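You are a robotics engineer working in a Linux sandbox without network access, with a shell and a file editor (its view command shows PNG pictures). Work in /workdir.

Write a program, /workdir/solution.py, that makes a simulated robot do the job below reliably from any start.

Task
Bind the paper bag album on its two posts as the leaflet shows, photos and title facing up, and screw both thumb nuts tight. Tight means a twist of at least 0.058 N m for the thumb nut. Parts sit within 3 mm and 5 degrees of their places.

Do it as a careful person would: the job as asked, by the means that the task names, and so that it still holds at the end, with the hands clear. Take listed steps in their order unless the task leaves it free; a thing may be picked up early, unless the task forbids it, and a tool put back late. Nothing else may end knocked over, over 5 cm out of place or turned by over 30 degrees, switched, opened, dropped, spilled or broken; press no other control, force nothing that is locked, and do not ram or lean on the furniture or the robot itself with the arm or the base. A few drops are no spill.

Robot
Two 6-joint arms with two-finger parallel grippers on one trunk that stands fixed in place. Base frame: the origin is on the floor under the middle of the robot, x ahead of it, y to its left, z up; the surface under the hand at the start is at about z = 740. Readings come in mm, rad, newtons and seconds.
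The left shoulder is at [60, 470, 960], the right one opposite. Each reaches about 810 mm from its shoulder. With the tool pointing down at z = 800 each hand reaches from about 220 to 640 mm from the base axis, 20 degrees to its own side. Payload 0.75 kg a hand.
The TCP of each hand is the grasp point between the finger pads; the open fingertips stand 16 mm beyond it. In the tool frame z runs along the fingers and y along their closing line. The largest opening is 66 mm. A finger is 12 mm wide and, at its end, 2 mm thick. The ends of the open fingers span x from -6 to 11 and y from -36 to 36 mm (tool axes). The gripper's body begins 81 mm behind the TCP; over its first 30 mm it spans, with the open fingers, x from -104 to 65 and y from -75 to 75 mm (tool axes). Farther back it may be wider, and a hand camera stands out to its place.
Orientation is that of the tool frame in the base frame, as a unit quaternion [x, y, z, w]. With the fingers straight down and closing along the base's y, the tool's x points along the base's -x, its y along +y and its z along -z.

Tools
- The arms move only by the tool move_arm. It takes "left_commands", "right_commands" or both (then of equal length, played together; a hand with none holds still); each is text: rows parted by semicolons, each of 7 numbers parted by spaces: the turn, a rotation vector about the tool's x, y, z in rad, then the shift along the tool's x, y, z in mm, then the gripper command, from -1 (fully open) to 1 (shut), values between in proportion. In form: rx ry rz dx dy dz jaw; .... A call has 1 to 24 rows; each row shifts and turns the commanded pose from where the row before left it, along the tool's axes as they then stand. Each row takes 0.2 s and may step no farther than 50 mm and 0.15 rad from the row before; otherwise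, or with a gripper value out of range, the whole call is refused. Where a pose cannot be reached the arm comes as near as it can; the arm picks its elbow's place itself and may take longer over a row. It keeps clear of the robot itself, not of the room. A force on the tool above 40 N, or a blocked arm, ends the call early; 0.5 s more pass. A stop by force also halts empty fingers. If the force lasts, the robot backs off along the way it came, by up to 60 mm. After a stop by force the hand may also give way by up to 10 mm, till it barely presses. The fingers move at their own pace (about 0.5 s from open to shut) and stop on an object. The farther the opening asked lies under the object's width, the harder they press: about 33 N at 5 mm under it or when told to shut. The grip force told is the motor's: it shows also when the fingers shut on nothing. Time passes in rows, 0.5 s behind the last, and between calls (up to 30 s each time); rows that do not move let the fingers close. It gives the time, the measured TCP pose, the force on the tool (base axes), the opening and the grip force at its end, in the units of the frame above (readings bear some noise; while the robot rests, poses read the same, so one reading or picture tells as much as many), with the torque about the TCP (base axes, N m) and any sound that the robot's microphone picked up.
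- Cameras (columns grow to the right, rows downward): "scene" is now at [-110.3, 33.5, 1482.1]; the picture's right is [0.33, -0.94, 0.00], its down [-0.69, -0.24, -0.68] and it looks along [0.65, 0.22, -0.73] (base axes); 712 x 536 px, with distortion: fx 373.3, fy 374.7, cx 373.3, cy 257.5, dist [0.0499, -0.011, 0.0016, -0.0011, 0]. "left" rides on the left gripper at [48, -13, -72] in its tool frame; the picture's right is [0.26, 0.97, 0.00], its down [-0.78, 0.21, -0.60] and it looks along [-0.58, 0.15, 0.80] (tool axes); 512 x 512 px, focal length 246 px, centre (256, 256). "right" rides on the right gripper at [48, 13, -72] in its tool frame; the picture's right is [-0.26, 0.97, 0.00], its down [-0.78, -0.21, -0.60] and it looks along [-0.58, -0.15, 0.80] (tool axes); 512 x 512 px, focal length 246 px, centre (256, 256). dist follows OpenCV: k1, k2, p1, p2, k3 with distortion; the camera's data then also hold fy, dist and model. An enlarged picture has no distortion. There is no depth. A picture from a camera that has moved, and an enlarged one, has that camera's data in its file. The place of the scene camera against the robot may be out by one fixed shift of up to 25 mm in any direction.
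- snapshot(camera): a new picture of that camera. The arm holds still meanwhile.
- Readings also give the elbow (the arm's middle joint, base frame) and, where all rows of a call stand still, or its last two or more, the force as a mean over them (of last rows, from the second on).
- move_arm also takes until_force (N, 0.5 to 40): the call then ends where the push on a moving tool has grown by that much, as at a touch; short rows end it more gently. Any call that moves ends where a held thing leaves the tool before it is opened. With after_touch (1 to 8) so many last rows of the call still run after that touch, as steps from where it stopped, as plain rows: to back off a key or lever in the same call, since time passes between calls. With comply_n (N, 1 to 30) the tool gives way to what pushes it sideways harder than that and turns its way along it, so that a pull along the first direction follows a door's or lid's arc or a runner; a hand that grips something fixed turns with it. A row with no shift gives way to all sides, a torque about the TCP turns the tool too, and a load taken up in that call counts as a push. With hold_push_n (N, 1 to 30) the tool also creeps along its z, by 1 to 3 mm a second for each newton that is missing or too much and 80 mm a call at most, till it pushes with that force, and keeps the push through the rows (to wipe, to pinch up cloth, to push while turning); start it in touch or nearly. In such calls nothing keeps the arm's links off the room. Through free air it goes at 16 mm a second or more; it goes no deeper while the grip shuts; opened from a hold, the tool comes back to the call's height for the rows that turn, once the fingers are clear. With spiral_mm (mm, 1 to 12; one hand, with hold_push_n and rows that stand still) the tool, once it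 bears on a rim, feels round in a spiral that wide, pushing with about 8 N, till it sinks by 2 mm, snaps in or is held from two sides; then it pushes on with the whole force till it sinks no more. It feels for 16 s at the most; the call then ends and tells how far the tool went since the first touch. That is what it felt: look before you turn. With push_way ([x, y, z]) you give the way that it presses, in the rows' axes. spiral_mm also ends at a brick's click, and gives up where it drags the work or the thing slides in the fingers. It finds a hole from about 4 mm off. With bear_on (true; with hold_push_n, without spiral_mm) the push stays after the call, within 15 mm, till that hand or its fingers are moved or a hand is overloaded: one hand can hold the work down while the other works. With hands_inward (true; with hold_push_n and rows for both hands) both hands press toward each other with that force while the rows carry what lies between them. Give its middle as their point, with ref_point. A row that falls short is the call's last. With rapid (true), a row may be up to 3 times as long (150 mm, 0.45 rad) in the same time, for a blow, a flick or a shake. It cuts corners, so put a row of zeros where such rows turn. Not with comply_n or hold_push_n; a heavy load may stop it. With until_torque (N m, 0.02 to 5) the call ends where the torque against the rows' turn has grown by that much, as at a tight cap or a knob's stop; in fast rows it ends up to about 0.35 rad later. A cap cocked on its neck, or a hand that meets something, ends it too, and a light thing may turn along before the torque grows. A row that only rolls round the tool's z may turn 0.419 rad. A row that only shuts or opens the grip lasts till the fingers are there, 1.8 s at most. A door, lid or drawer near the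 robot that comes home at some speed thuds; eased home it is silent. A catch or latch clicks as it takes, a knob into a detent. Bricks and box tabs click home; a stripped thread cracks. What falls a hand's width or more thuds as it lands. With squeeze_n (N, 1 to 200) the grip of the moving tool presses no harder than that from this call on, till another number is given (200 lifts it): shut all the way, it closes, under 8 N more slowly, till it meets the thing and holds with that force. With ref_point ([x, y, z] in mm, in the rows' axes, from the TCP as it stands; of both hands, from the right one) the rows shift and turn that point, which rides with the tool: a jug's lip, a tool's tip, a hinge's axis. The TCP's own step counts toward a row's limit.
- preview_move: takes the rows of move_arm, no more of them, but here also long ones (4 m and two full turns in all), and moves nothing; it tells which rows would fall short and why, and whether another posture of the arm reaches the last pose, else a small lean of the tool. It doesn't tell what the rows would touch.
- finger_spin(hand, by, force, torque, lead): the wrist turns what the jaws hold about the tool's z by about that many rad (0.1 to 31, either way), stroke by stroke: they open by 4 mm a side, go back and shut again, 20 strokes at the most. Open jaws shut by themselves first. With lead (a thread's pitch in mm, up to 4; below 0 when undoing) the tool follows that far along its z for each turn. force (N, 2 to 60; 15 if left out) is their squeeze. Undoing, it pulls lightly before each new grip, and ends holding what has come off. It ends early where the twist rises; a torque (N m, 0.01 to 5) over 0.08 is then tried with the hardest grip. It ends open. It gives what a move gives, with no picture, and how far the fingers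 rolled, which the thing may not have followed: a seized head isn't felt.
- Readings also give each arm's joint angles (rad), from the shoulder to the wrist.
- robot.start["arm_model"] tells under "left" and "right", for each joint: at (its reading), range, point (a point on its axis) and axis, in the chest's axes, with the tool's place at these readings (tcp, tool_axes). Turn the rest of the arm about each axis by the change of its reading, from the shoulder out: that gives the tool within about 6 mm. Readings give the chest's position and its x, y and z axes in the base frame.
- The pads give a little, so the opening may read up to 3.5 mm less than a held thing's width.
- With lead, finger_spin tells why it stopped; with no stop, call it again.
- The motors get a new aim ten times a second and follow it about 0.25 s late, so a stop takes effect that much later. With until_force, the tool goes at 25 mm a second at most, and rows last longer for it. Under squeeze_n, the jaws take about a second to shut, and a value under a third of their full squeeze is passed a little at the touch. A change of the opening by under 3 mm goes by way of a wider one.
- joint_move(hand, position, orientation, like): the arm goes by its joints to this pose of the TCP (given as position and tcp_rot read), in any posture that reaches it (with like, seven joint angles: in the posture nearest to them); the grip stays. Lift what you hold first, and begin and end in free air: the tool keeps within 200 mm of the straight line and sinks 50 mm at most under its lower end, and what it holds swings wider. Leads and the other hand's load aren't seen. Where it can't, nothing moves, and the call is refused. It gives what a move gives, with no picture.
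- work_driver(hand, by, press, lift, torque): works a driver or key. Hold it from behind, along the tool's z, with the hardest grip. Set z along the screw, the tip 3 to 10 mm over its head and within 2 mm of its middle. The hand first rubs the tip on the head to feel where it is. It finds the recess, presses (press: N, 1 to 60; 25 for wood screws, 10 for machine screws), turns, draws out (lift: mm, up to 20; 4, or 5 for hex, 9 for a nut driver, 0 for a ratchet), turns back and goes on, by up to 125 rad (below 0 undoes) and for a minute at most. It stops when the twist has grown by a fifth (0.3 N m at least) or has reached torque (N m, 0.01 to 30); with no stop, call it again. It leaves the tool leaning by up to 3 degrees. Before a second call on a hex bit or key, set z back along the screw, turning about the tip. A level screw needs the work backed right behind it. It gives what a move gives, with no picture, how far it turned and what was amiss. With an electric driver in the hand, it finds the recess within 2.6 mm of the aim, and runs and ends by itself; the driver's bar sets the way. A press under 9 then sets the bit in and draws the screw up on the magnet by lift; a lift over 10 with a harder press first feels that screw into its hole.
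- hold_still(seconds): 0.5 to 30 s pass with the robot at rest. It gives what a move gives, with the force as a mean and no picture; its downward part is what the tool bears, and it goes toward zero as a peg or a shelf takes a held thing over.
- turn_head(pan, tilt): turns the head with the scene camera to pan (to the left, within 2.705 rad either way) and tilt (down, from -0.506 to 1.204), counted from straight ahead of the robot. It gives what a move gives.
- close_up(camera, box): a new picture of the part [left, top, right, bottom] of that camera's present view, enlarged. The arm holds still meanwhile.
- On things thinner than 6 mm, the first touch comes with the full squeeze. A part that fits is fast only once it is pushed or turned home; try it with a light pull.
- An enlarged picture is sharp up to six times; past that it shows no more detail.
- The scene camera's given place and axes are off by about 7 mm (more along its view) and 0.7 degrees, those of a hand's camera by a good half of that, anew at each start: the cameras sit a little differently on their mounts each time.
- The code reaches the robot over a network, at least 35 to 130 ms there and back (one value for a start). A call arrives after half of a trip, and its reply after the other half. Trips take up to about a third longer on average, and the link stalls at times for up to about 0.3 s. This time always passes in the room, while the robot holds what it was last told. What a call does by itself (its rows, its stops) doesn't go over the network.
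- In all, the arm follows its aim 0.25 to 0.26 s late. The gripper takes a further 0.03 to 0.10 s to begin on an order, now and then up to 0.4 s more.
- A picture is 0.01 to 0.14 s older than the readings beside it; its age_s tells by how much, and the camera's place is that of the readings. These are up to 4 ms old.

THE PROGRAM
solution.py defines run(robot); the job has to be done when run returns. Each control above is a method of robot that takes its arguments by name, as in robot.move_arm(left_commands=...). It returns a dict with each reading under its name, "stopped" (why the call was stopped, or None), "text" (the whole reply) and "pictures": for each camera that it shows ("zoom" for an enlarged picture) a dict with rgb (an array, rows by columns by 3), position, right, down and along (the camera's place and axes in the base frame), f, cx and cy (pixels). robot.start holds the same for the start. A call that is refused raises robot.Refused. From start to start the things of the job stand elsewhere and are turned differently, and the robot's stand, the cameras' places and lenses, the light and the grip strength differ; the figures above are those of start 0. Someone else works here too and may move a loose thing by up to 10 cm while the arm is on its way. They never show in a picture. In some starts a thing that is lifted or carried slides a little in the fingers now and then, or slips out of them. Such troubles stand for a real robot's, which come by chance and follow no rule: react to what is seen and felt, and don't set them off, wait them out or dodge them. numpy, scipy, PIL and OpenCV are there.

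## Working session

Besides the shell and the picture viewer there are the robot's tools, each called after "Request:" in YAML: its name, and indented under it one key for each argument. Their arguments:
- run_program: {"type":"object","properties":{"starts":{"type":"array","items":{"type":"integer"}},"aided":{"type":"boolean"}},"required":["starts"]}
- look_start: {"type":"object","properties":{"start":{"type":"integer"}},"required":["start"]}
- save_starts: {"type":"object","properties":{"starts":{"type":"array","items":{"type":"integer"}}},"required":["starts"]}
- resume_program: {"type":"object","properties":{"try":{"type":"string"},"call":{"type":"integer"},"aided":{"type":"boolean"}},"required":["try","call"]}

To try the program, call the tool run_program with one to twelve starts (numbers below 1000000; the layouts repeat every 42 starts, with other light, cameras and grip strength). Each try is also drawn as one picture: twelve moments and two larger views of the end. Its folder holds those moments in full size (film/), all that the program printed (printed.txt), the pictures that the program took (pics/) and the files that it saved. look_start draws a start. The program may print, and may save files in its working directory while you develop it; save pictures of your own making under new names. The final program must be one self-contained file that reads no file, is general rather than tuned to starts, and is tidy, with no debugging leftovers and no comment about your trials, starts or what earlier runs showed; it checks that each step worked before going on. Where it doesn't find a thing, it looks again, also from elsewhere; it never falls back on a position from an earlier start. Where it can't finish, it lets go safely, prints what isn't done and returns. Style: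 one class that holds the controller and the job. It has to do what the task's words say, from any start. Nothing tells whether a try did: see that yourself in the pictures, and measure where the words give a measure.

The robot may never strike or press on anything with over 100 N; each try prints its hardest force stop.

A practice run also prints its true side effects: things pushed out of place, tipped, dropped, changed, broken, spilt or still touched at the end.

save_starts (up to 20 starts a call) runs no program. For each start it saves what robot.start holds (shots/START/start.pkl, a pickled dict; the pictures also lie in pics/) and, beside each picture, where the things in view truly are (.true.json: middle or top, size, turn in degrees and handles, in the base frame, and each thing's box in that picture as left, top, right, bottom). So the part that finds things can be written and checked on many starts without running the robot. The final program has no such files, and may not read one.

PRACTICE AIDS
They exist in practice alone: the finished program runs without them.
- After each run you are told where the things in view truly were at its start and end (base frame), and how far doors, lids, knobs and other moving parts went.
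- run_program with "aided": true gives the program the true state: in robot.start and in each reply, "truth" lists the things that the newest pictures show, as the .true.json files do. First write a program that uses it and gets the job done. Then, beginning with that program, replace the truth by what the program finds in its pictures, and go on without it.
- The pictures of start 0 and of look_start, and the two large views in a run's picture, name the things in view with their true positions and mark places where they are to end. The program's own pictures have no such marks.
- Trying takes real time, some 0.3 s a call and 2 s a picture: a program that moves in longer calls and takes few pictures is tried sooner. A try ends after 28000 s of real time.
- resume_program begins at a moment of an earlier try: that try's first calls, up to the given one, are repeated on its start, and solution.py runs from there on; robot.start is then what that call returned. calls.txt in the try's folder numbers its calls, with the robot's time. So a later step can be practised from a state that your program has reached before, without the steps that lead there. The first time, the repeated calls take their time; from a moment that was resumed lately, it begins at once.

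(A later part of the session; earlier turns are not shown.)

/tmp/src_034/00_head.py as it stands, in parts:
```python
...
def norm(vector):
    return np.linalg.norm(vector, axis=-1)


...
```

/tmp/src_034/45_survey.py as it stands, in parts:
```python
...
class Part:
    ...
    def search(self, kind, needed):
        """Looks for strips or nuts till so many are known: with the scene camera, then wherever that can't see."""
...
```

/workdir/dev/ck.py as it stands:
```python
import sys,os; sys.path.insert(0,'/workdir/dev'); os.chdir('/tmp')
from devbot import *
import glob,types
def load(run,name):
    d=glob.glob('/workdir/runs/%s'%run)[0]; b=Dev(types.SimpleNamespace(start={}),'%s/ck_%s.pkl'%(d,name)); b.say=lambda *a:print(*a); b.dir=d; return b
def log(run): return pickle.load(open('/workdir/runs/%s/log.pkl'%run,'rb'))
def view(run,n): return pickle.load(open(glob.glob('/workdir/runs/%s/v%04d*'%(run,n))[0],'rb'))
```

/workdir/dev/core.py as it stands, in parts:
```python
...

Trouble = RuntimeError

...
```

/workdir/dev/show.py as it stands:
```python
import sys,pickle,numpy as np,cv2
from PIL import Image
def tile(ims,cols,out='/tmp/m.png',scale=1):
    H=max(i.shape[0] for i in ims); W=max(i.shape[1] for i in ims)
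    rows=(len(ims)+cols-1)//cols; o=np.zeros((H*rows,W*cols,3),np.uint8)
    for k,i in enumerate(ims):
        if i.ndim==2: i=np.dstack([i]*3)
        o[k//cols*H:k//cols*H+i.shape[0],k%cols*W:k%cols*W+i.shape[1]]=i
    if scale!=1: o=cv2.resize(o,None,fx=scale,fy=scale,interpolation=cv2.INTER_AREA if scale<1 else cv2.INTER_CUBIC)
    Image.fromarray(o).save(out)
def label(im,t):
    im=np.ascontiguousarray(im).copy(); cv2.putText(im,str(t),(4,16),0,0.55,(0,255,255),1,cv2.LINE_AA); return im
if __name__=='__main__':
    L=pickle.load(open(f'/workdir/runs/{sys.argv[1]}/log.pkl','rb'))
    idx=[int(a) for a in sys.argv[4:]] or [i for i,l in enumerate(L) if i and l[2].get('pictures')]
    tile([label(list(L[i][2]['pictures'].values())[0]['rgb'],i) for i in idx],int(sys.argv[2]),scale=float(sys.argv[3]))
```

Request:
run_program:
  starts: [87,84,104,89,106,124,48,52,53,56,61,67]
  aided: true

```text
start 87: the program ran to its end; ended at 1604 s after 783 calls; force stops 0; side effects: none; picture: runs/034_start87/film.png
truly, at the start (base frame, mm): paper bag page middle [521.0, -55.0, 819.0], turned -180.0 degrees; spacer strip middle [339.0, 325.0, 760.0], turned 40.0 degrees; paper bag page middle [347.0, -55.0, 819.0], turned -180.0 degrees; spacer strip middle [370.0, 145.0, 760.0], turned -10.0 degrees; paper bag page middle [463.0, -55.0, 819.0], turned -180.0 degrees; spacer strip middle [360.0, 432.0, 760.0], turned -68.0 degrees; paper bag page middle [405.0, -55.0, 819.0], turned -180.0 degrees; spacer strip middle [461.0, 284.0, 760.0], turned 120.0 degrees; floral front cover middle [582.0, -55.0, 822.0], turned -19.0 degrees; thumb nut middle [664.0, 138.0, 747.0], turned 20.0 degrees; thumb nut middle [622.0, 293.0, 765.0], turned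 -141.0 degrees; post-bound back cover middle [505.0, 180.0, 826.0], turned -90.0 degrees; binding project board middle [465.0, 180.0, 774.0], turned -90.0 degrees
truly, at the end (base frame, mm): paper bag page middle [508.0, 179.0, 810.0], turned -90.0 degrees; spacer strip middle [509.0, 232.0, 820.0], turned -90.0 degrees; paper bag page middle [508.0, 180.0, 818.0], turned -90.0 degrees; spacer strip middle [508.0, 231.0, 812.0], turned 90.0 degrees; paper bag page middle [508.0, 179.0, 826.0], turned -91.0 degrees; spacer strip middle [508.0, 231.0, 828.0], turned 89.0 degrees; paper bag page middle [506.0, 179.0, 834.0], turned -91.0 degrees; spacer strip middle [508.0, 231.0, 836.0], turned -91.0 degrees; floral front cover middle [509.0, 180.0, 840.0], turned -90.0 degrees; thumb nut middle [473.0, 231.0, 848.0], turned -139.0 degrees; thumb nut middle [543.0, 231.0, 848.0], turned 67.0 degrees; post-bound back cover middle [508.0, 179.0, 826.0], turned -90.0 degrees

start 84: the program ran to its end; ended at 1292 s after 629 calls; force stops 0; side effects: none; picture: runs/034_start84/film.png
truly, at the start (base frame, mm): paper bag page middle [521.0, -55.0, 819.0], turned -180.0 degrees; spacer strip middle [541.0, 306.0, 760.0], turned -132.0 degrees; paper bag page middle [347.0, -55.0, 819.0], turned -180.0 degrees; spacer strip middle [349.0, 260.0, 760.0], turned -75.0 degrees; paper bag page middle [463.0, -55.0, 819.0], turned -180.0 degrees; spacer strip middle [400.0, 401.0, 760.0], turned -74.0 degrees; paper bag page middle [405.0, -55.0, 819.0], turned -180.0 degrees; spacer strip middle [520.0, 486.0, 770.0], turned -90.0 degrees; floral front cover middle [582.0, -55.0, 822.0], turned -22.0 degrees; thumb nut middle [527.0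, 52.0, 765.0], turned -136.0 degrees; thumb nut middle [388.0, 97.0, 765.0], turned 17.0 degrees; post-bound back cover middle [505.0, 180.0, 826.0], turned -90.0 degrees; binding project board middle [465.0, 180.0, 774.0], turned -90.0 degrees
truly, at the end (base frame, mm): paper bag page middle [506.0, 179.0, 810.0], turned -90.0 degrees; spacer strip middle [505.0, 230.0, 836.0], turned -90.0 degrees; paper bag page middle [505.0, 179.0, 818.0], turned -90.0 degrees; spacer strip middle [505.0, 230.0, 812.0], turned 90.0 degrees; paper bag page middle [506.0, 179.0, 826.0], turned -90.0 degrees; spacer strip middle [506.0, 231.0, 820.0], turned 90.0 degrees; paper bag page middle [504.0, 178.0, 834.0], turned -90.0 degrees; spacer strip middle [506.0, 230.0, 828.0], turned 90.0 degrees; floral front cover middle [507.0, 180.0, 840.0], turned -90.0 degrees; thumb nut middle [471.0, 231.0, 848.0], turned 158.0 degrees; thumb nut middle [541.0, 231.0, 848.0], turned 79.0 degrees; post-bound back cover middle [506.0, 179.0, 826.0], turned -90.0 degrees

start 104: the program ran to its end; ended at 364 s after 236 calls; force stops 0; side effects: none; picture: runs/034_start104/film.png
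truly, at the start (base frame, mm): paper bag page middle [521.0, -255.0, 819.0], turned -180.0 degrees; spacer strip middle [399.0, -114.0, 760.0], turned 97.0 degrees; paper bag page middle [347.0, -255.0, 819.0], turned -180.0 degrees; spacer strip middle [620.0, -61.0, 760.0], turned 3.0 degrees; paper bag page middle [463.0, -255.0, 819.0], turned -180.0 degrees; spacer strip middle [351.0, 222.0, 760.0], turned -109.0 degrees; paper bag page middle [405.0, -255.0, 819.0], turned -180.0 degrees; spacer strip middle [366.0, 303.0, 760.0], turned -108.0 degrees; floral front cover middle [582.0, -255.0, 822.0], turned -20.0 degrees; thumb nut middle [587.0, 118.0, 765.0], turned -146.0 degrees; thumb nut middle [343.0, 76.0, 765.0], turned 112.0 degrees; post-bound back cover middle [505.0, -20.0, 826.0], turned -90.0 degrees; binding project board middle [465.0, -20.0, 774.0], turned -90.0 degrees
truly, at the end (base frame, mm): paper bag page middle [504.0, -21.0, 810.0], turned -90.0 degrees; spacer strip middle [399.0, -114.0, 760.0], turned 97.0 degrees; paper bag page middle [346.0, -255.0, 819.0], turned -180.0 degrees; spacer strip middle [620.0, -61.0, 760.0], turned 3.0 degrees; paper bag page middle [462.0, -255.0, 819.0], turned -180.0 degrees; spacer strip middle [509.0, 43.0, 812.0], turned 91.0 degrees; paper bag page middle [404.0, -255.0, 819.0], turned -180.0 degrees; spacer strip middle [366.0, 303.0, 760.0], turned -108.0 degrees; floral front cover middle [582.0, -255.0, 822.0], turned -18.0 degrees; thumb nut middle [587.0, 118.0, 765.0], turned -146.0 degrees; thumb nut middle [343.0, 76.0, 765.0], turned 112.0 degrees; cloth middle [674.0, 483.0, 746.0], its own corners [[536.0, 585.0, 743.0], [535.0, 378.0, 745.0], [825.0, 403.0, 741.0],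 [812.0, 541.0, 741.0]], 59% lying open
Not done: spacer strip 1, the green page, spacer strip 2, the yellow page, spacer strip 3, the blue page, spacer strip 4, the front cover, the far nut, the near nut (the posts were not seen).

start 89: the program ran to its end; ended at 1695 s after 861 calls; force stops 0; side effects: none; picture: runs/034_start89/film.png
truly, at the start (base frame, mm): paper bag page middle [571.0, -255.0, 819.0], turned -180.0 degrees; spacer strip middle [426.0, 288.0, 760.0], turned 76.0 degrees; paper bag page middle [397.0, -255.0, 819.0], turned -180.0 degrees; spacer strip middle [463.0, 15.0, 760.0], turned -15.0 degrees; paper bag page middle [513.0, -255.0, 819.0], turned -180.0 degrees; spacer strip middle [421.0, 106.0, 760.0], turned -95.0 degrees; paper bag page middle [455.0, -255.0, 819.0], turned -180.0 degrees; spacer strip middle [570.0, 286.0, 770.0], turned -90.0 degrees; floral front cover middle [632.0, -255.0, 822.0], turned -17.0 degrees; thumb nut middle [636.0, 336.0, 750.0], turned 10.0 degrees; thumb nut middle [649.0, 205.0, 765.0], turned 120.0 degrees; post-bound back cover middle [555.0, -20.0, 826.0], turned -90.0 degrees; binding project board middle [515.0, -20.0, 774.0], turned -90.0 degrees
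truly, at the end (base frame, mm): paper bag page middle [556.0, -21.0, 810.0], turned -90.0 degrees; spacer strip middle [556.0, 31.0, 820.0], turned -90.0 degrees; paper bag page middle [556.0, -20.0, 818.0], turned -90.0 degrees; spacer strip middle [555.0, 31.0, 836.0], turned 91.0 degrees; paper bag page middle [555.0, -20.0, 826.0], turned -90.0 degrees; spacer strip middle [556.0, 32.0, 812.0], turned -90.0 degrees; paper bag page middle [554.0, -20.0, 834.0], turned -91.0 degrees; spacer strip middle [556.0, 31.0, 828.0], turned -90.0 degrees; floral front cover middle [555.0, -20.0, 840.0], turned -91.0 degrees; thumb nut middle [521.0, 31.0, 848.0], turned 42.0 degrees; thumb nut middle [591.0, 31.0, 848.0], turned -107.0 degrees

start 106: the program ran to its end; ended at 2080 s after 1331 calls; force stops 0; side effects: none; picture: runs/034_start106/film.png
truly, at the start (base frame, mm): paper bag page middle [571.0, -205.0, 819.0], turned -180.0 degrees; spacer strip middle [603.0, -96.0, 760.0], turned -101.0 degrees; paper bag page middle [397.0, -205.0, 819.0], turned -180.0 degrees; spacer strip middle [438.0, -43.0, 760.0], turned -18.0 degrees; paper bag page middle [513.0, -205.0, 819.0], turned -180.0 degrees; spacer strip middle [400.0, 323.0, 760.0], turned -80.0 degrees; paper bag page middle [455.0, -205.0, 819.0], turned -180.0 degrees; spacer strip middle [384.0, 77.0, 760.0], turned 45.0 degrees; floral front cover middle [632.0, -205.0, 822.0], turned -22.0 degrees; thumb nut middle [574.0, 424.0, 748.0], turned -175.0 degrees; thumb nut middle [474.0, 224.0, 765.0], turned 33.0 degrees; post-bound back cover middle [555.0, 30.0, 826.0], turned -90.0 degrees; binding project board middle [515.0, 30.0, 774.0], turned -90.0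 degrees
truly, at the end (base frame, mm): paper bag page middle [556.0, 29.0, 810.0], turned -91.0 degrees; spacer strip middle [557.0, 81.0, 836.0], turned 89.0 degrees; paper bag page middle [557.0, 30.0, 818.0], turned -90.0 degrees; spacer strip middle [557.0, 82.0, 828.0], turned 90.0 degrees; paper bag page middle [557.0, 30.0, 826.0], turned -90.0 degrees; spacer strip middle [556.0, 82.0, 812.0], turned 90.0 degrees; paper bag page middle [556.0, 28.0, 834.0], turned -90.0 degrees; spacer strip middle [557.0, 82.0, 820.0], turned 90.0 degrees; floral front cover middle [557.0, 29.0, 840.0], turned -91.0 degrees; thumb nut middle [379.0, 345.0, 765.0], turned -177.0 degrees; thumb nut middle [591.0, 81.0, 848.0], turned 30.0 degrees
Not done: the near nut (a nut did not go onto its post).

start 124: the program ran to its end; ended at 1997 s after 926 calls; force stops 0; side effects: none; picture: runs/034_start124/film.png
truly, at the start (base frame, mm): paper bag page middle [571.0, -305.0, 819.0], turned -180.0 degrees; spacer strip middle [437.0, 251.0, 760.0], turned 83.0 degrees; paper bag page middle [397.0, -305.0, 819.0], turned -180.0 degrees; spacer strip middle [657.0, 95.0, 760.0], turned 21.0 degrees; paper bag page middle [513.0, -305.0, 819.0], turned -180.0 degrees; spacer strip middle [570.0, 189.0, 770.0], turned -90.0 degrees; paper bag page middle [455.0, -305.0, 819.0], turned -180.0 degrees; spacer strip middle [387.0, -8.0, 760.0], turned 137.0 degrees; floral front cover middle [632.0, -305.0, 822.0], turned -19.0 degrees; thumb nut middle [327.0, -163.0, 747.0], turned -144.0 degrees; thumb nut middle [570.0, 17.0, 765.0], turned -32.0 degrees; post-bound back cover middle [555.0, -70.0, 826.0], turned -90.0 degrees; binding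 project board middle [515.0, -70.0, 774.0], turned -90.0 degrees
truly, at the end (base frame, mm): paper bag page middle [555.0, -69.0, 810.0], turned -91.0 degrees; spacer strip middle [555.0, -17.0, 828.0], turned 90.0 degrees; paper bag page middle [555.0, -69.0, 818.0], turned -91.0 degrees; spacer strip middle [555.0, -17.0, 836.0], turned 89.0 degrees; paper bag page middle [555.0, -69.0, 826.0], turned -90.0 degrees; spacer strip middle [556.0, -17.0, 812.0], turned -91.0 degrees; paper bag page middle [555.0, -69.0, 834.0], turned -91.0 degrees; spacer strip middle [555.0, -18.0, 820.0], turned -90.0 degrees; floral front cover middle [555.0, -69.0, 840.0], turned -91.0 degrees; thumb nut middle [520.0, -18.0, 848.0], turned 177.0 degrees; thumb nut middle [590.0, -18.0, 848.0], turned 76.0 degrees

start 48: the program ran to its end; ended at 1299 s after 684 calls; force stops 0; side effects: none; picture: runs/034_start48/film.png
truly, at the start (base frame, mm): paper bag page middle [571.0, -205.0, 819.0], turned -180.0 degrees; spacer strip middle [634.0, -86.0, 760.0], turned 131.0 degrees; paper bag page middle [397.0, -205.0, 819.0], turned -180.0 degrees; spacer strip middle [442.0, 327.0, 760.0], turned -33.0 degrees; paper bag page middle [513.0, -205.0, 819.0], turned -180.0 degrees; spacer strip middle [627.0, 167.0, 760.0], turned -87.0 degrees; paper bag page middle [455.0, -205.0, 819.0], turned -180.0 degrees; spacer strip middle [570.0, 336.0, 770.0], turned -90.0 degrees; floral front cover middle [632.0, -205.0, 822.0], turned -19.0 degrees; thumb nut middle [389.0, 244.0, 765.0], turned -2.0 degrees; thumb nut middle [525.0, 158.0, 765.0], turned -19.0 degrees; post-bound back cover middle [555.0, 30.0, 826.0], turned -90.0 degrees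; binding project board middle [515.0, 30.0, 774.0], turned -90.0 degrees
truly, at the end (base frame, mm): paper bag page middle [556.0, 30.0, 810.0], turned -90.0 degrees; spacer strip middle [555.0, 82.0, 836.0], turned -89.0 degrees; paper bag page middle [556.0, 30.0, 818.0], turned -90.0 degrees; spacer strip middle [556.0, 82.0, 812.0], turned -90.0 degrees; paper bag page middle [556.0, 30.0, 826.0], turned -90.0 degrees; spacer strip middle [557.0, 82.0, 820.0], turned -90.0 degrees; paper bag page middle [556.0, 30.0, 834.0], turned -90.0 degrees; spacer strip middle [556.0, 82.0, 828.0], turned -90.0 degrees; floral front cover middle [556.0, 31.0, 840.0], turned -90.0 degrees; thumb nut middle [591.0, 82.0, 848.0], turned -34.0 degrees; thumb nut middle [521.0, 82.0, 848.0], turned 88.0 degrees

start 52: the program ran to its end; ended at 1223 s after 732 calls; force stops 2, the hardest at 54 N; side effects: bind back tipped; bind nut1 is still touched; picture: runs/034_start52/film.png
truly, at the start (base frame, mm): paper bag page middle [471.0, -105.0, 819.0], turned -180.0 degrees; spacer strip middle [328.0, 115.0, 760.0], turned 128.0 degrees; paper bag page middle [297.0, -105.0, 819.0], turned -180.0 degrees; spacer strip middle [307.0, 214.0, 760.0], turned 138.0 degrees; paper bag page middle [413.0, -105.0, 819.0], turned -180.0 degrees; spacer strip middle [498.0, 427.0, 760.0], turned -178.0 degrees; paper bag page middle [355.0, -105.0, 819.0], turned -180.0 degrees; spacer strip middle [322.0, 433.0, 760.0], turned 70.0 degrees; floral front cover middle [532.0, -105.0, 822.0], turned -20.0 degrees; thumb nut middle [289.0, 326.0, 765.0], turned 58.0 degrees; post-bound back cover middle [455.0, 130.0, 826.0], turned -90.0 degrees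; binding project board middle [415.0, 130.0, 774.0], turned -90.0 degrees; album binding leaflet middle [734.0, 140.0, 873.0], turned -89.0 degrees
truly, at the end (base frame, mm): paper bag page middle [172.0, 287.0, 704.0], turned -132.0 degrees; spacer strip middle [198.0, 316.0, 739.0], turned 49.0 degrees; paper bag page middle [166.0, 286.0, 710.0], turned -132.0 degrees; spacer strip middle [192.0, 316.0, 744.0], turned 49.0 degrees; paper bag page middle [160.0, 286.0, 715.0], turned -132.0 degrees; thumb nut middle [285.0, 442.0, 765.0], turned -89.0 degrees; cloth middle [624.0, 633.0, 746.0], its own corners [[486.0, 735.0, 743.0], [485.0, 528.0, 745.0], [775.0, 553.0, 741.0], [762.0, 691.0, 741.0]], 59% lying open
Not done: the near nut (a post was not seen).

start 53: the program ran to its end; ended at 270 s after 173 calls; force stops 0; side effects: none; picture: runs/034_start53/film.png
truly, at the start (base frame, mm): paper bag page middle [521.0, -55.0, 819.0], turned -180.0 degrees; spacer strip middle [434.0, 336.0, 760.0], turned 167.0 degrees; paper bag page middle [347.0, -55.0, 819.0], turned -180.0 degrees; spacer strip middle [344.0, 308.0, 760.0], turned 71.0 degrees; paper bag page middle [463.0, -55.0, 819.0], turned -180.0 degrees; spacer strip middle [613.0, 413.0, 760.0], turned 5.0 degrees; paper bag page middle [405.0, -55.0, 819.0], turned -180.0 degrees; spacer strip middle [530.0, 311.0, 760.0], turned -2.0 degrees; floral front cover middle [582.0, -55.0, 822.0], turned -24.0 degrees; thumb nut middle [381.0, 157.0, 765.0], turned 23.0 degrees; thumb nut middle [394.0, 89.0, 765.0], turned 86.0 degrees; post-bound back cover middle [505.0, 180.0, 826.0], turned -90.0 degrees; binding project board middle [465.0, 180.0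, 774.0], turned -90.0 degrees
truly, at the end (base frame, mm): paper bag page middle [505.0, 180.0, 810.0], turned -90.0 degrees; spacer strip middle [505.0, 233.0, 820.0], turned 90.0 degrees; paper bag page middle [507.0, 180.0, 818.0], turned -89.0 degrees; spacer strip middle [344.0, 308.0, 760.0], turned 71.0 degrees; paper bag page middle [461.0, -98.0, 838.0], turned 94.0 degrees; spacer strip middle [613.0, 413.0, 760.0], turned 5.0 degrees; paper bag page middle [404.0, -55.0, 819.0], turned -180.0 degrees; spacer strip middle [506.0, 232.0, 812.0], turned -90.0 degrees; floral front cover middle [582.0, -55.0, 822.0], turned -18.0 degrees; thumb nut middle [381.0, 157.0, 765.0], turned 23.0 degrees; thumb nut middle [394.0, 89.0, 765.0], turned 86.0 degrees; post-bound back cover middle [505.0, 181.0, 826.0], turned -90.0 degrees
Not done: the yellow page, spacer strip 3, the blue page, spacer strip 4, the front cover, the far nut, the near nut (a sheet was lost on its way).

start 56: the program ran to its end; ended at 1238 s after 621 calls; force stops 0; side effects: none; picture: runs/034_start56/film.png
truly, at the start (base frame, mm): paper bag page middle [521.0, -305.0, 819.0], turned -180.0 degrees; spacer strip middle [593.0, -199.0, 760.0], turned 60.0 degrees; paper bag page middle [347.0, -305.0, 819.0], turned -180.0 degrees; spacer strip middle [379.0, 90.0, 760.0], turned 88.0 degrees; paper bag page middle [463.0, -305.0, 819.0], turned -180.0 degrees; spacer strip middle [381.0, -4.0, 760.0], turned -90.0 degrees; paper bag page middle [405.0, -305.0, 819.0], turned -180.0 degrees; spacer strip middle [363.0, 166.0, 760.0], turned -20.0 degrees; floral front cover middle [582.0, -305.0, 822.0], turned -21.0 degrees; thumb nut middle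 [362.0, -47.0, 765.0], turned -149.0 degrees; thumb nut middle [558.0, 65.0, 765.0], turned -122.0 degrees; post-bound back cover middle [505.0, -70.0, 826.0], turned -90.0 degrees; binding project board middle [465.0, -70.0, 774.0], turned -90.0 degrees
truly, at the end (base frame, mm): paper bag page middle [505.0, -70.0, 810.0], turned -90.0 degrees; spacer strip middle [505.0, -18.0, 836.0], turned -91.0 degrees; paper bag page middle [506.0, -70.0, 818.0], turned -90.0 degrees; spacer strip middle [505.0, -18.0, 828.0], turned 89.0 degrees; paper bag page middle [505.0, -70.0, 826.0], turned -90.0 degrees; spacer strip middle [506.0, -18.0, 812.0], turned -90.0 degrees; paper bag page middle [503.0, -70.0, 834.0], turned -91.0 degrees; spacer strip middle [505.0, -19.0, 820.0], turned -91.0 degrees; floral front cover middle [504.0, -69.0, 840.0], turned -90.0 degrees; thumb nut middle [540.0, -18.0, 848.0], turned -97.0 degrees; thumb nut middle [470.0, -18.0, 848.0], turned -137.0 degrees

start 61: the program ran to its end; ended at 255 s after 174 calls; force stops 0; side effects: none; picture: runs/034_start61/film.png
truly, at the start (base frame, mm): paper bag page middle [521.0, -255.0, 819.0], turned -180.0 degrees; spacer strip middle [618.0, 83.0, 760.0], turned 172.0 degrees; paper bag page middle [347.0, -255.0, 819.0], turned -180.0 degrees; spacer strip middle [520.0, 192.0, 770.0], turned -90.0 degrees; paper bag page middle [463.0, -255.0, 819.0], turned -180.0 degrees; spacer strip middle [339.0, 94.0, 760.0], turned -35.0 degrees; paper bag page middle [405.0, -255.0, 819.0], turned -180.0 degrees; spacer strip middle [416.0, 269.0, 760.0], turned 137.0 degrees; floral front cover middle [582.0, -255.0, 822.0], turned -17.0 degrees; thumb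 nut middle [462.0, 131.0, 765.0], turned -100.0 degrees; thumb nut middle [531.0, 244.0, 765.0], turned -126.0 degrees; post-bound back cover middle [505.0, -20.0, 826.0], turned -90.0 degrees; binding project board middle [465.0, -20.0, 774.0], turned -90.0 degrees
truly, at the end (base frame, mm): paper bag page middle [505.0, -21.0, 810.0], turned -90.0 degrees; spacer strip middle [618.0, 83.0, 760.0], turned 172.0 degrees; paper bag page middle [505.0, -20.0, 818.0], turned -90.0 degrees; spacer strip middle [506.0, 31.0, 820.0], turned -90.0 degrees; paper bag page middle [461.0, -292.0, 785.0], turned 90.0 degrees; spacer strip middle [506.0, 32.0, 812.0], turned -90.0 degrees; paper bag page middle [404.0, -255.0, 819.0], turned 180.0 degrees; spacer strip middle [416.0, 269.0, 760.0], turned 136.0 degrees; floral front cover middle [582.0, -255.0, 822.0], turned -12.0 degrees; thumb nut middle [462.0, 131.0, 765.0], turned -100.0 degrees; thumb nut middle [531.0, 244.0, 765.0], turned -126.0 degrees; cloth middle [674.0, 483.0, 746.0], its own corners [[536.0, 585.0, 743.0], [535.0, 378.0, 745.0], [825.0, 403.0, 741.0], [812.0, 541.0, 741.0]], 59% lying open
Not done: the yellow page, spacer strip 3, the blue page, spacer strip 4, the front cover, the far nut, the near nut (a sheet was lost on its way).

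start 67: the program ran to its end; ended at 1171 s after 613 calls; force stops 0; side effects: none; picture: runs/034_start67/film.png
truly, at the start (base frame, mm): paper bag page middle [521.0, -205.0, 819.0], turned -180.0 degrees; spacer strip middle [391.0, 79.0, 760.0], turned -42.0 degrees; paper bag page middle [347.0, -205.0, 819.0], turned -180.0 degrees; spacer strip middle [520.0, 242.0, 770.0], turned -90.0 degrees; paper bag page middle [463.0, -205.0, 819.0], turned -180.0 degrees; spacer strip middle [520.0, 289.0, 770.0], turned -90.0 degrees; paper bag page middle [405.0, -205.0, 819.0], turned -180.0 degrees; spacer strip middle [353.0, 216.0, 760.0], turned -5.0 degrees; floral front cover middle [582.0, -205.0, 822.0], turned -22.0 degrees; thumb nut middle [501.0, 382.0, 748.0], turned 0.0 degrees; thumb nut middle [440.0, -60.0, 765.0], turned -49.0 degrees; post-bound back cover middle [505.0, 30.0, 826.0], turned -90.0 degrees; binding project board middle [465.0, 30.0, 774.0], turned -90.0 degrees
truly, at the end (base frame, mm): paper bag page middle [505.0, 30.0, 810.0], turned -91.0 degrees; spacer strip middle [506.0, 82.0, 812.0], turned -90.0 degrees; paper bag page middle [506.0, 30.0, 818.0], turned -90.0 degrees; spacer strip middle [505.0, 82.0, 828.0], turned -90.0 degrees; paper bag page middle [505.0, 30.0, 826.0], turned -91.0 degrees; spacer strip middle [504.0, 82.0, 836.0], turned -90.0 degrees; paper bag page middle [506.0, 30.0, 834.0], turned -90.0 degrees; spacer strip middle [506.0, 82.0, 820.0], turned -90.0 degrees; floral front cover middle [504.0, 30.0, 840.0], turned -90.0 degrees; thumb nut middle [540.0, 82.0, 848.0], turned -40.0 degrees; thumb nut middle [470.0, 81.0, 848.0], turned -34.0 degrees; cloth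 middle [674.0, 533.0, 746.0], its own corners [[536.0, 635.0, 743.0], [535.0, 428.0, 745.0], [825.0, 453.0, 741.0], [812.0, 591.0, 741.0]], 59% lying open
```

```bash
cd /workdir; for r in runs/034*; do echo "== $r"; grep -E "TROUBLE|MISSED|NOT THERE|SOUND|STOP" $r/out.txt | cut -c1-150 | sed 's/RuntimeError//' | head -12; done
```

```text
== runs/034_start104
111   MISSED
189 TROUBLE ('the posts were not seen') watch_posts:1496 < bind_strip:1713
200 TROUBLE ('the posts were not seen') watch_posts:1496 < bind_strip:1701
211 TROUBLE ('the posts were not seen') watch_posts:1496 < bind_strip:1701
222 TROUBLE ('the posts were not seen') watch_posts:1496 < bind_strip:1701
233 TROUBLE ('the posts were not seen') watch_posts:1496 < bind_strip:1701
== runs/034_start106
124 STOP stopped in row 4 (left hand): the held thing left the tool; the commanded pose is now the measured one t: 194.4 | left_position: [376.3, 88.3
125 TROUBLE ('a part slipped out of the left hand') send:417 < follow:438 < glide:453 < take:1632 < carry:1665 < fetch:1682 < bind_strip:1
147 STOP stopped in row 4 (left hand): the held thing left the tool; the commanded pose is now the measured one t: 236.4 | left_position: [376.8, 87.0
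148 TROUBLE ('a part slipped out of the left hand') send:417 < follow:438 < glide:453 < take:1632 < carry:1665 < fetch:1682 < bind_strip:1
228 STOP stopped in row 4 (left hand): the held thing left the tool; the commanded pose is now the measured one t: 363.2 | left_position: [446.7, -18.
229 TROUBLE ('a part slipped out of the left hand') send:417 < follow:438 < glide:453 < take:1632 < carry:1665 < fetch:1682 < bind_strip:1
251 STOP stopped in row 4 (left hand): the held thing left the tool; the commanded pose is now the measured one t: 402.4 | left_position: [446.4, -10.
252 TROUBLE ('a part slipped out of the left hand') send:417 < follow:438 < glide:453 < take:1632 < carry:1665 < fetch:1682 < bind_strip:1
272 STOP stopped in row 4 (left hand): the held thing left the tool; the commanded pose is now the measured one t: 435.6 | left_position: [444.5, -9.1
273 TROUBLE ('a part slipped out of the left hand') send:417 < follow:438 < glide:453 < take:1632 < carry:1665 < fetch:1682 < bind_strip:1
293 STOP stopped in row 4 (left hand): the held thing left the tool; the commanded pose is now the measured one t: 468.2 | left_position: [444.0, -9.7
294 TROUBLE ('a part slipped out of the left hand') send:417 < follow:438 < glide:453 < take:1632 < carry:1665 < fetch:1682 < bind_strip:1
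== runs/034_start124
563 TROUBLE ('a nut did not come tight') fasten:1852
== runs/034_start48
527 TROUBLE ('a nut is not on its post') turn_nut:1791 < screw_nut:1819 < fasten:1849
== runs/034_start52
516 TROUBLE ('a post was not seen') fix_post:1723 < set_nut:1751 < fasten:1846
562 TROUBLE ('a post was not seen') fix_post:1723 < set_nut:1751 < fasten:1846
578   NOT THERE
604   NOT THERE
642 STOP stopped in row 3 (left hand): the force on the tool passed its limit at 54 N (the readings are from after the stop); the commanded pose is no
645   MISSED
653 STOP stopped in row 3 (left hand): the force on the tool passed its limit at 40 N (the readings are from after the stop); the commanded pose is no
654 TROUBLE ('the left arm was stopped on its way') travel:848 < look_at:1270 < inspect:1278 < search:1304 < fetch:1677 < fasten:1845
689 TROUBLE ('a post was not seen') fix_post:1723 < set_nut:1751 < fasten:1846
722 TROUBLE ('a post was not seen') fix_post:1723 < set_nut:1751 < fasten:1846
== runs/034_start53
147 STOP stopped in row 6 (right hand): the held thing left the tool; the commanded pose is now the measured one t: 225.5 | left_position: [493.9, 222
148 TROUBLE ('a part slipped out of the right hand') send:417 < follow:438 < glide:453 < draw_sheet:1526 < bind_sheet:1570
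155 TROUBLE ('a sheet was lost on its way') draw_sheet:1513 < bind_sheet:1570
160 TROUBLE ('a sheet was lost on its way') draw_sheet:1513 < bind_sheet:1570
165 TROUBLE ('a sheet was lost on its way') draw_sheet:1513 < bind_sheet:1570
170 TROUBLE ('a sheet was lost on its way') draw_sheet:1513 < bind_sheet:1570
== runs/034_start56
== runs/034_start61
149 TROUBLE ('a part slipped out of the right hand') send:417 < follow:438 < glide:453 < draw_sheet:1526 < bind_sheet:1570
156 TROUBLE ('a sheet was lost on its way') draw_sheet:1513 < bind_sheet:1570
161 TROUBLE ('a sheet was lost on its way') draw_sheet:1513 < bind_sheet:1570
166 TROUBLE ('a sheet was lost on its way') draw_sheet:1513 < bind_sheet:1570
171 TROUBLE ('a sheet was lost on its way') draw_sheet:1513 < bind_sheet:1570
== runs/034_start67
== runs/034_start84
== runs/034_start87
123 TROUBLE ('no free way for the right arm') travel:846 < bind_sheet:1572
359 TROUBLE ('a nut did not go onto its post') set_nut:1761 < fasten:1846
564   MISSED
== runs/034_start89
116 TROUBLE ('the holes of the held sheet were not seen') fix_load:1450 < thread:1540 < bind_sheet:1575
350 TROUBLE ('a nut is not on its post') turn_nut:1791 < screw_nut:1819 < fasten:1849
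573   MISSED
650 TROUBLE ('a nut is not on its post') turn_nut:1791 < screw_nut:1819 < fasten:1849
665 TROUBLE ('a nut is not on its post') turn_nut:1791 < screw_nut:1819 < fasten:1849
```

```bash
cd /workdir; for r in 53 61; do echo == $r; awk '$1>=140 && $1<=156' runs/034_start$r/out.txt | cut -c1-420; done; cat > /tmp/t4.py <<'E'
import sys; sys.path.insert(0,'/workdir/dev')
from ck import *
run,a,z,side=sys.argv[1],int(sys.argv[2]),int(sys.argv[3]),sys.argv[4]
for n,c,k,r,_ in log(run):
    if a<=n<=z and side+'_position' in r:
        rows=k.get(side+'_commands','').count(';')+1
        print(n,c[:6],rows,r['t'],r[side+'_position'],'w',r[side+'_grip_width'],r[side+'_gripper_force'],'F',r[side+'_ft_force'],(r['stopped'] or '')[:40])
E
python3 /tmp/t4.py 034_start53 140 150 right; python3 /tmp/t4.py 034_start61 140 151 right
```

```text
== 53
140   jaws 30 -> 29.8 0.0 dt 1.6
142 look right True 0.8 [0.21 0.26 0.47]
144   settle 0.91 in 1
145   jaws 0 -> 6.8 22.7 dt 1.0
147 STOP stopped in row 6 (right hand): the held thing left the tool; the commanded pose is now the measured one t: 225.5 | left_position: [493.9, 222.4, 959.1] | left_tcp_rot: [0.894, 0.433, -0.006, 0.111] | left_ft_force: [0.2, 1.3, 0.3] | left_ft_torque: [-0.03, 0.05, -0.02] | left_grip_width: 24.1 | left_gripper_force: 
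148 TROUBLE RuntimeError('a part slipped out of the right hand') send:417 < follow:438 < glide:453 < draw_sheet:1526 < bind_sheet:1570
149   TRUTH page[40, 0, 810] y-90 t0; strip[40, 53, 820] y90 t0; page[42, 0, 818] y-89 t0; strip[-121, 128, 760] y71 t0; page[-4, -278, 838] y94 t92; strip[148, 233, 760] y5 t0; page[-61, -235, 819] y-180 t92; strip[41, 52, 812] y-90 t0; cover[117, -235, 822] y-18 t90; nut[-84, -23, 765] y23 t0; nut[-71, -91, 765] y86 t0; cover[40, 1, 826] y-90 t0; board[0, 0, 774] y-90 t0;
150   jaws 27 -> 27.0 0.1 dt 1.2
152 STEP bind_sheet (2, 1) t 237.5 real 261
154 look left True 3.7 [-0.35 -0.86 -0.27]
155   posts fit 0.58 [ 5.1  52.62 74.99 52.62]
155   uppermost strip
155 TROUBLE RuntimeError('a sheet was lost on its way') draw_sheet:1513 < bind_sheet:1570
156   TRUTH page[40, 0, 810] y-90 t0; strip[40, 53, 820] y90 t0; page[42, 0, 818] y-89 t0; strip[-121, 128, 760] y71 t0; page[-4, -278, 838] y94 t92; strip[148, 233, 760] y5 t0; page[-61, -235, 819] y-180 t92; strip[41, 52, 812] y-90 t0; cover[117, -235, 822] y-18 t90; nut[-84, -23, 765] y23 t0; nut[-71, -91, 765] y86 t0; cover[40, 1, 826] y-90 t0; board[0, 0, 774] y-90 t0;
== 61
140 look left True 1.4 [-0.1  -0.18  0.1 ]
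141   posts fit 0.46 [ 4.75 51.69 74.63 51.62]
141   uppermost strip
141 CHECK bind_strip3
141 STEP bind_sheet (2, 0) t 200.9 real 230
142   jaws 30 -> 29.6 0.0 dt 1.3
144 look right True 1.5 [ 0.3  -0.03  0.08]
146   settle 0.56 in 1
147   jaws 0 -> 6.8 26.5 dt 1.0
149 TROUBLE RuntimeError('a part slipped out of the right hand') send:417 < follow:438 < glide:453 < draw_sheet:1526 < bind_sheet:1570
150   TRUTH page[40, -1, 810] y-90 t0; strip[153, 103, 760] y172 t0; page[40, 0, 818] y-90 t0; strip[41, 51, 820] y-90 t0; page[1, -292, 920] y95 t94; strip[41, 52, 812] y-90 t0; page[-61, -235, 819] y-180 t92; strip[-49, 289, 760] y136 t0; cover[117, -235, 822] y-10 t90; nut[-3, 151, 765] y-100 t0; nut[66, 264, 765] y-126 t0; cover[40, 0, 826] y-90 t0; board[0, 0, 774] y-90 t0;
151   jaws 27 -> 26.6 0.0 dt 1.5
153 STEP bind_sheet (2, 1) t 223.3 real 250
155 look left True 0.7 [ 0.04  0.05 -0.01]
156   posts fit 0.54 [ 4.77 51.9  74.57 51.88]
156   uppermost strip
156 TROUBLE RuntimeError('a sheet was lost on its way') draw_sheet:1513 < bind_sheet:1570
140 move_a 1 213.7 [407.6, -487.8, 1106.3] w 29.8 0.0 F [2.8, 0.5, 0.0] 
141 move_a 20 218.4 [463.5, -139.3, 893.5] w 29.8 0.0 F [1.1, 0.7, 2.5] 
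143 move_a 4 220.1 [462.8, -96.5, 867.6] w 29.8 0.1 F [-5.4, -4.2, 2.5] 
144 move_a 1 220.9 [463.6, -97.3, 866.7] w 29.8 0.0 F [3.6, 2.8, -1.2] 
145 move_a 1 221.9 [463.3, -97.8, 866.5] w 6.8 22.7 F [4.2, 2.1, 0.2] 
146 move_a 4 223.4 [463.5, -95.9, 898.6] w 6.8 23.1 F [-0.6, -0.6, -4.2] 
147 move_a 6 225.5 [465.1, -97.8, 1010.2] w 0.0 17.5 F [3.0, 0.7, 2.1] stopped in row 6 (right hand): the held 
148 joint_ 1 226.4 [465.1, -97.7, 1010.2] w 0.0 18.1 F [2.2, 1.6, -0.4] 
150 move_a 1 227.6 [464.7, -97.7, 1010.5] w 27.0 0.1 F [-1.0, -0.3, -2.4] 
142 move_a 1 202.2 [409.1, -488.7, 1112.0] w 29.6 0.0 F [4.7, -0.9, 3.4] 
143 move_a 19 206.6 [458.5, -341.5, 887.3] w 29.6 0.1 F [0.8, -0.2, 3.2] 
145 move_a 4 208.2 [458.0, -298.2, 862.7] w 29.6 0.1 F [1.0, -0.6, 2.0] 
146 move_a 1 208.9 [457.9, -296.9, 862.7] w 29.6 0.0 F [-2.0, 0.6, -1.3] 
147 move_a 1 209.9 [458.4, -296.9, 863.1] w 6.8 26.5 F [0.8, -0.5, -0.1] 
148 move_a 4 211.2 [458.1, -297.0, 893.0] w 6.8 25.9 F [-0.9, -0.1, -4.3] 
149 move_a 6 213.0 [459.5, -296.9, 1002.6] w 0.6 26.3 F [1.3, -0.4, -4.9] 
151 move_a 1 214.5 [459.6, -296.9, 1002.7] w 26.6 0.0 F [-2.1, 0.0, -0.2] 
```

```bash
cd /workdir; cat dev/sv.py; ls runs/034_start53/v01[4-7]* runs/034_start61/v01[4-7]* | xargs -n1 basename | tr '\n' ' '; ls runs/034_start53/film
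```

```text
import sys,glob,pickle
sys.path.insert(0,'/workdir/dev')
from show import *
run=glob.glob('/workdir/runs/%s*'%sys.argv[1])[0]
fs=[f for a in sys.argv[4:] for f in sorted(glob.glob(run+'/v%s*.pkl'%(a.zfill(4) if a.isdigit() else a)))]
tile([label(pickle.load(open(f,'rb')).rgb,f.split('/')[-1][1:-4]) for f in fs],int(sys.argv[2]),scale=float(sys.argv[3]))
v0142_right.pkl v0149_scene.pkl v0154_left.pkl v0155_leftz.pkl v0156_scene.pkl v0159_left.pkl v0160_leftz.pkl v0161_scene.pkl v0164_left.pkl v0165_leftz.pkl v0166_scene.pkl v0169_left.pkl v0170_leftz.pkl v0171_scene.pkl v0173_scene.pkl v0140_left.pkl v0141_leftz.pkl v0144_right.pkl v0150_scene.pkl v0155_left.pkl v0156_leftz.pkl v0157_scene.pkl v0160_left.pkl v0161_leftz.pkl v0162_scene.pkl v0165_left.pkl v0166_leftz.pkl v0167_scene.pkl v0170_left.pkl v0171_leftz.pkl v0172_scene.pkl v0174_scene.pkl 00_0s.png
01_17s.png
02_40s.png
03_60s.png
04_79s.png
05_101s.png
06_116s.png
07_138s.png
08_167s.png
09_197s.png
10_233s.png
11_270s.png
```

```bash
cd /workdir; python3 - <<'E'
import sys,pickle; sys.path.insert(0,'/workdir/dev')
from show import *
ims=[pickle.load(open('/workdir/runs/034_start%s_scene.pkl'%f,'rb')).rgb for f in ('53/v0156','61/v0157')]
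tile(ims,2,scale=1.1)
E
grep TRUTH runs/034_start61/out.txt | tail -1 | cut -c1-400
```

```text
174   TRUTH page[40, -1, 810] y-90 t0; strip[153, 103, 760] y172 t0; page[40, 0, 818] y-90 t0; strip[41, 51, 820] y-90 t0; page[-4, -272, 785] y90 t162; strip[41, 52, 812] y-90 t0; page[-61, -235, 819] y180 t92; strip[-49, 289, 760] y136 t0; cover[117, -235, 822] y-12 t90; nut[-3, 151, 765] y-100 t0; nut[66, 264, 765] y-126 t0;
```

View /tmp/m.png

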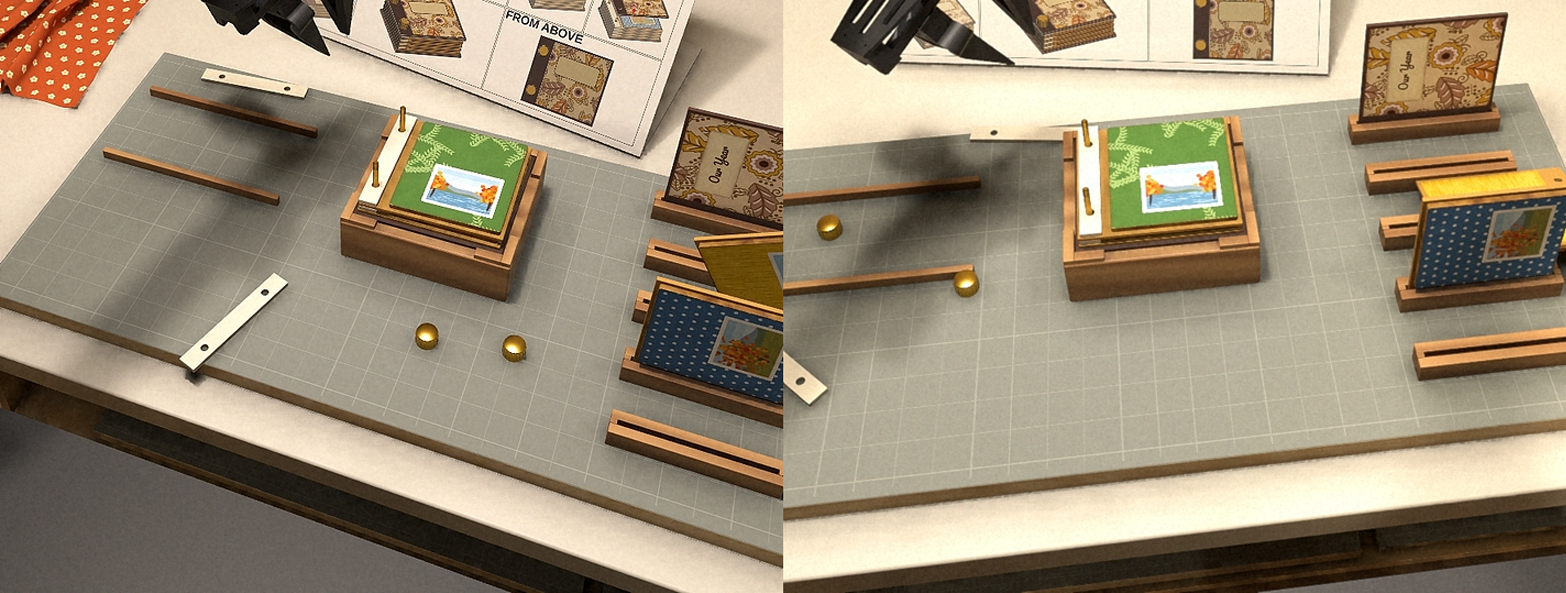

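```bash
cd /workdir; python3 - <<'E'
import glob,re,numpy as np
for f in sorted(glob.glob('runs/03[34]*/out.txt')):
    out=[];step=None;first=False;cnt=0
    for l in open(f):
        if 'STEP' in l: step=l.split()[2]; cnt=0
        m=re.search(r'holes fit ([\d.]+) moved \[(.*?)\]',l)
        if m and float(m[1])>.34:
            v=np.array(m[2].split(),float).reshape(2,3); d=np.linalg.norm(v,axis=1).max()
            if cnt==0: out.append(('P' if 'sheet' in step else 's')+'%.0f'%d)
            elif d>5: out[-1]+='(%.0f)'%d
            cnt+=1
        m=re.search(r'held nut \[(.*?)\]',l)
        if m:
            d=np.linalg.norm(np.array(m[1].split(),float))
            if cnt==0: out.append('n%.0f'%d)
            cnt+=1
        if 'slipped' in l and 'TROUBLE' in l: out.append('SLIP:'+('take' if 'take:' in l else 'draw' if 'draw_sh' in l else 'travel'))
    print(f[5:17],*out)
E
```

```text
033_start42/
033_start45/ P48
033_start47/ P7 s1 P6 s2 P5 s17 P4 s1 P4 n2 n3
033_start51/ P5 s1 P3 s3 P4 s2 P3 s2 P2 n1 n3
033_start58/ SLIP:take SLIP:take SLIP:take P2 s0 P3 s1 P1 s0 P2 s1 P3 n3 n2
033_start59/ P3 s1 P3 s1 P4 s1 P4 s2 P2 n2 n2
033_start62/ P4 s1 P33(6)(16)(36)(27)(18)
033_start64/ P24 s3 P11 SLIP:take s1 P7 SLIP:take s4 P2 s1 P2 SLIP:travel n3 n2 n3
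033_start66/ P2 s0 P5 s0 P3 s0 P2 s1 P4 n2
033_start69/ P4 s1 P3 s1 P6 s0 P2 SLIP:take
033_start75/ P3 s1 P3 s1 P3 s2 P4 s1 P2 n1 n2
033_start82/ P5 s2 P3 s1 P4 s1 P6 s1 P3 n1 n1 n1
034_start104 P7 s4
034_start106 P4 s1 P3 SLIP:take SLIP:take s1 P1 SLIP:take SLIP:take SLIP:take SLIP:take s2 P1 s1 P1 n2 n3 n2 n2 n3 n3
034_start124 P4 s1 P11(13) s9 P7 s0 P3 s1 P2 n1 n2
034_start48/ P4 s1 P8 s1 P5 s1 P6 s4 P9 n3 n0
034_start52/ P5 s1 P3 s1 P3 s1 P3 s2 P1 n2 n2
034_start53/ P12 s2 P3 s1 SLIP:draw
034_start56/ P2 s1 P1 s1 P2 s1 P2 s0 P5 n2 n3
034_start61/ P6 s0 P4 s0 SLIP:draw
034_start67/ P4 s1 P2 s1 P2 s0 P1 s1 P3 n2 n2
034_start84/ P4 s1 P4 s1 P6 s1 P5 s1 P4 n3 n1
034_start87/ P2 s2 P3 s1 P3 s1 P2 s0 P2 n2 n0 n1
034_start89/ P4 s1 P14(11) P29 s1 P4 s1 P12 s1 P3 n1 n0
```

```bash
cd /workdir; for r in 033_start62 033_start64 034_start89 034_start124 034_start53 034_start48; do echo == $r; awk '/STEP/{s=$3" "$4; c=0} /holes fit/{c++; if (s ~ /sheet/ && c<=3) print s,$0}' runs/$r/out.txt | sed 's/rel.*//; s/bind_sheet//; s/  */ /g' | awk '{m=0; for(i=1;i<=NF;i++){x=$i; gsub(/[\[\]]/,"",x); if (i>6 && (x+0>7.5|| x+0<-7.5)) m=1}; if(m) print}' | head -6; done; awk '$1>=350 && $1<=358' runs/033_start64/out.txt | cut -c1-330; grep -n -B6 -A3 "TROUBLE.*travel:813" runs/033_start64/out.txt | cut -c1-200 | head -20
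```

```text
== 033_start62
 (1, 123 holes fit 0.17 moved [-0.83 7.95 -2.61 -1.09 14.07 -3.95] 
 (1, 124 holes fit 0.27 moved [ -4.16 -19.58 13.22 -4.57 -25.8 17.13] 
 (1, 137 holes fit 0.13 moved [ -3.7 13.44 -13.45 -3.77 15.77 -15.99] 
 (1, 138 holes fit 0.25 moved [ 17.73 -1.86 14.9 11.91 -27.16 25.62] 
 (1, 150 holes fit 0.15 moved [-8.06 17.81 -4. -8.08 19.79 -4.1 ] 
 (1, 151 holes fit 0.30 moved [ 15.62 -4.48 4.82 11.82 -25.86 10.92] 
== 033_start64
 (0, 55 holes fit 0.52 moved [ 21.29 -0.09 -0.25 20.18 -12.54 0.6 ] 
 (1, 107 holes fit 0.57 moved [10.04 2.83 -2.01 9.78 -3.03 -1.77] 
== 034_start89
 (1, 102 holes fit 0.35 moved [-5.77 11.2 -5.36 -5.77 10.91 -5.28] 
 (1, 105 holes fit 0.41 moved [ 4.63 9.1 -5. 4.59 6.96 -5.25] 
 (1, 129 holes fit 0.25 moved [ -1.27 -11.51 6.65 -1.51 -6.42 4.71] 
 (1, 130 holes fit 0.64 moved [ 7.36 -24.21 7.8 7.27 -27.54 5.96] 
 (3, 232 holes fit 0.60 moved [ 7.62 -1.41 -4.69 7.37 -7.02 -5.47] 
== 034_start124
 (1, 103 holes fit 0.35 moved [ 6.67 0.55 0.45 6.2 8.87 -1.94] 
 (1, 106 holes fit 0.26 moved [-1.6 -1.88 -5.53 -1.7 1.65 -7.86] 
== 034_start53
== 034_start48
 (4, 292 holes fit 0.58 moved [ 7.79 0.87 -2.74 7.69 -3.08 -2.75] 
350   settle 1.28 in 1
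352   jaws 0 -> 16.6 11.4 dt 1.2
355 STOP stopped in row 15 (left hand): the held thing left the tool; the commanded pose is now the measured one t: 547.5 | left_position: [538.7, 163.9, 883.4] | left_tcp_rot: [-0.431, 0.881, -0.17, 0.092] | left_ft_force: [2.3, -1.5, 0.6] | left_ft_torque: [-0.14, -0.06, 0.05] | left_grip_width: 0.0 | left_gripper_force: 
356 TROUBLE RuntimeError('a part slipped out of the left hand') send:399 < follow:420 < travel:813 < set_nut:1672 < fasten:1765
358   jaws 27 -> 26.9 0.0 dt 1.6
219-346 look left True 1.2 [ 0.    0.34 -0.53]
220-347   loose fit 0.55 share 0.83 [-41.01 193.82 764.5 ] moved [ 0.09 -0.2   0.  ] 0.0
221-348   settle 0.41 in 0
222-350   settle 1.28 in 1
223-352   jaws 0 -> 16.6 11.4 dt 1.2
224-355 STOP stopped in row 15 (left hand): the held thing left the tool; the commanded pose is now the measured one t: 547.5 | left_position: [538.7, 163.9, 883.4] | left_tcp_rot: [-0.431, 0.881, -0.
225:356 TROUBLE RuntimeError('a part slipped out of the left hand') send:399 < follow:420 < travel:813 < set_nut:1672 < fasten:1765
226-358   jaws 27 -> 26.9 0.0 dt 1.6
227-360 STEP fasten (1, 1) t 555.0 real 576
228-362 look left True 1.0 [-0.   -0.38  0.2 ]
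```

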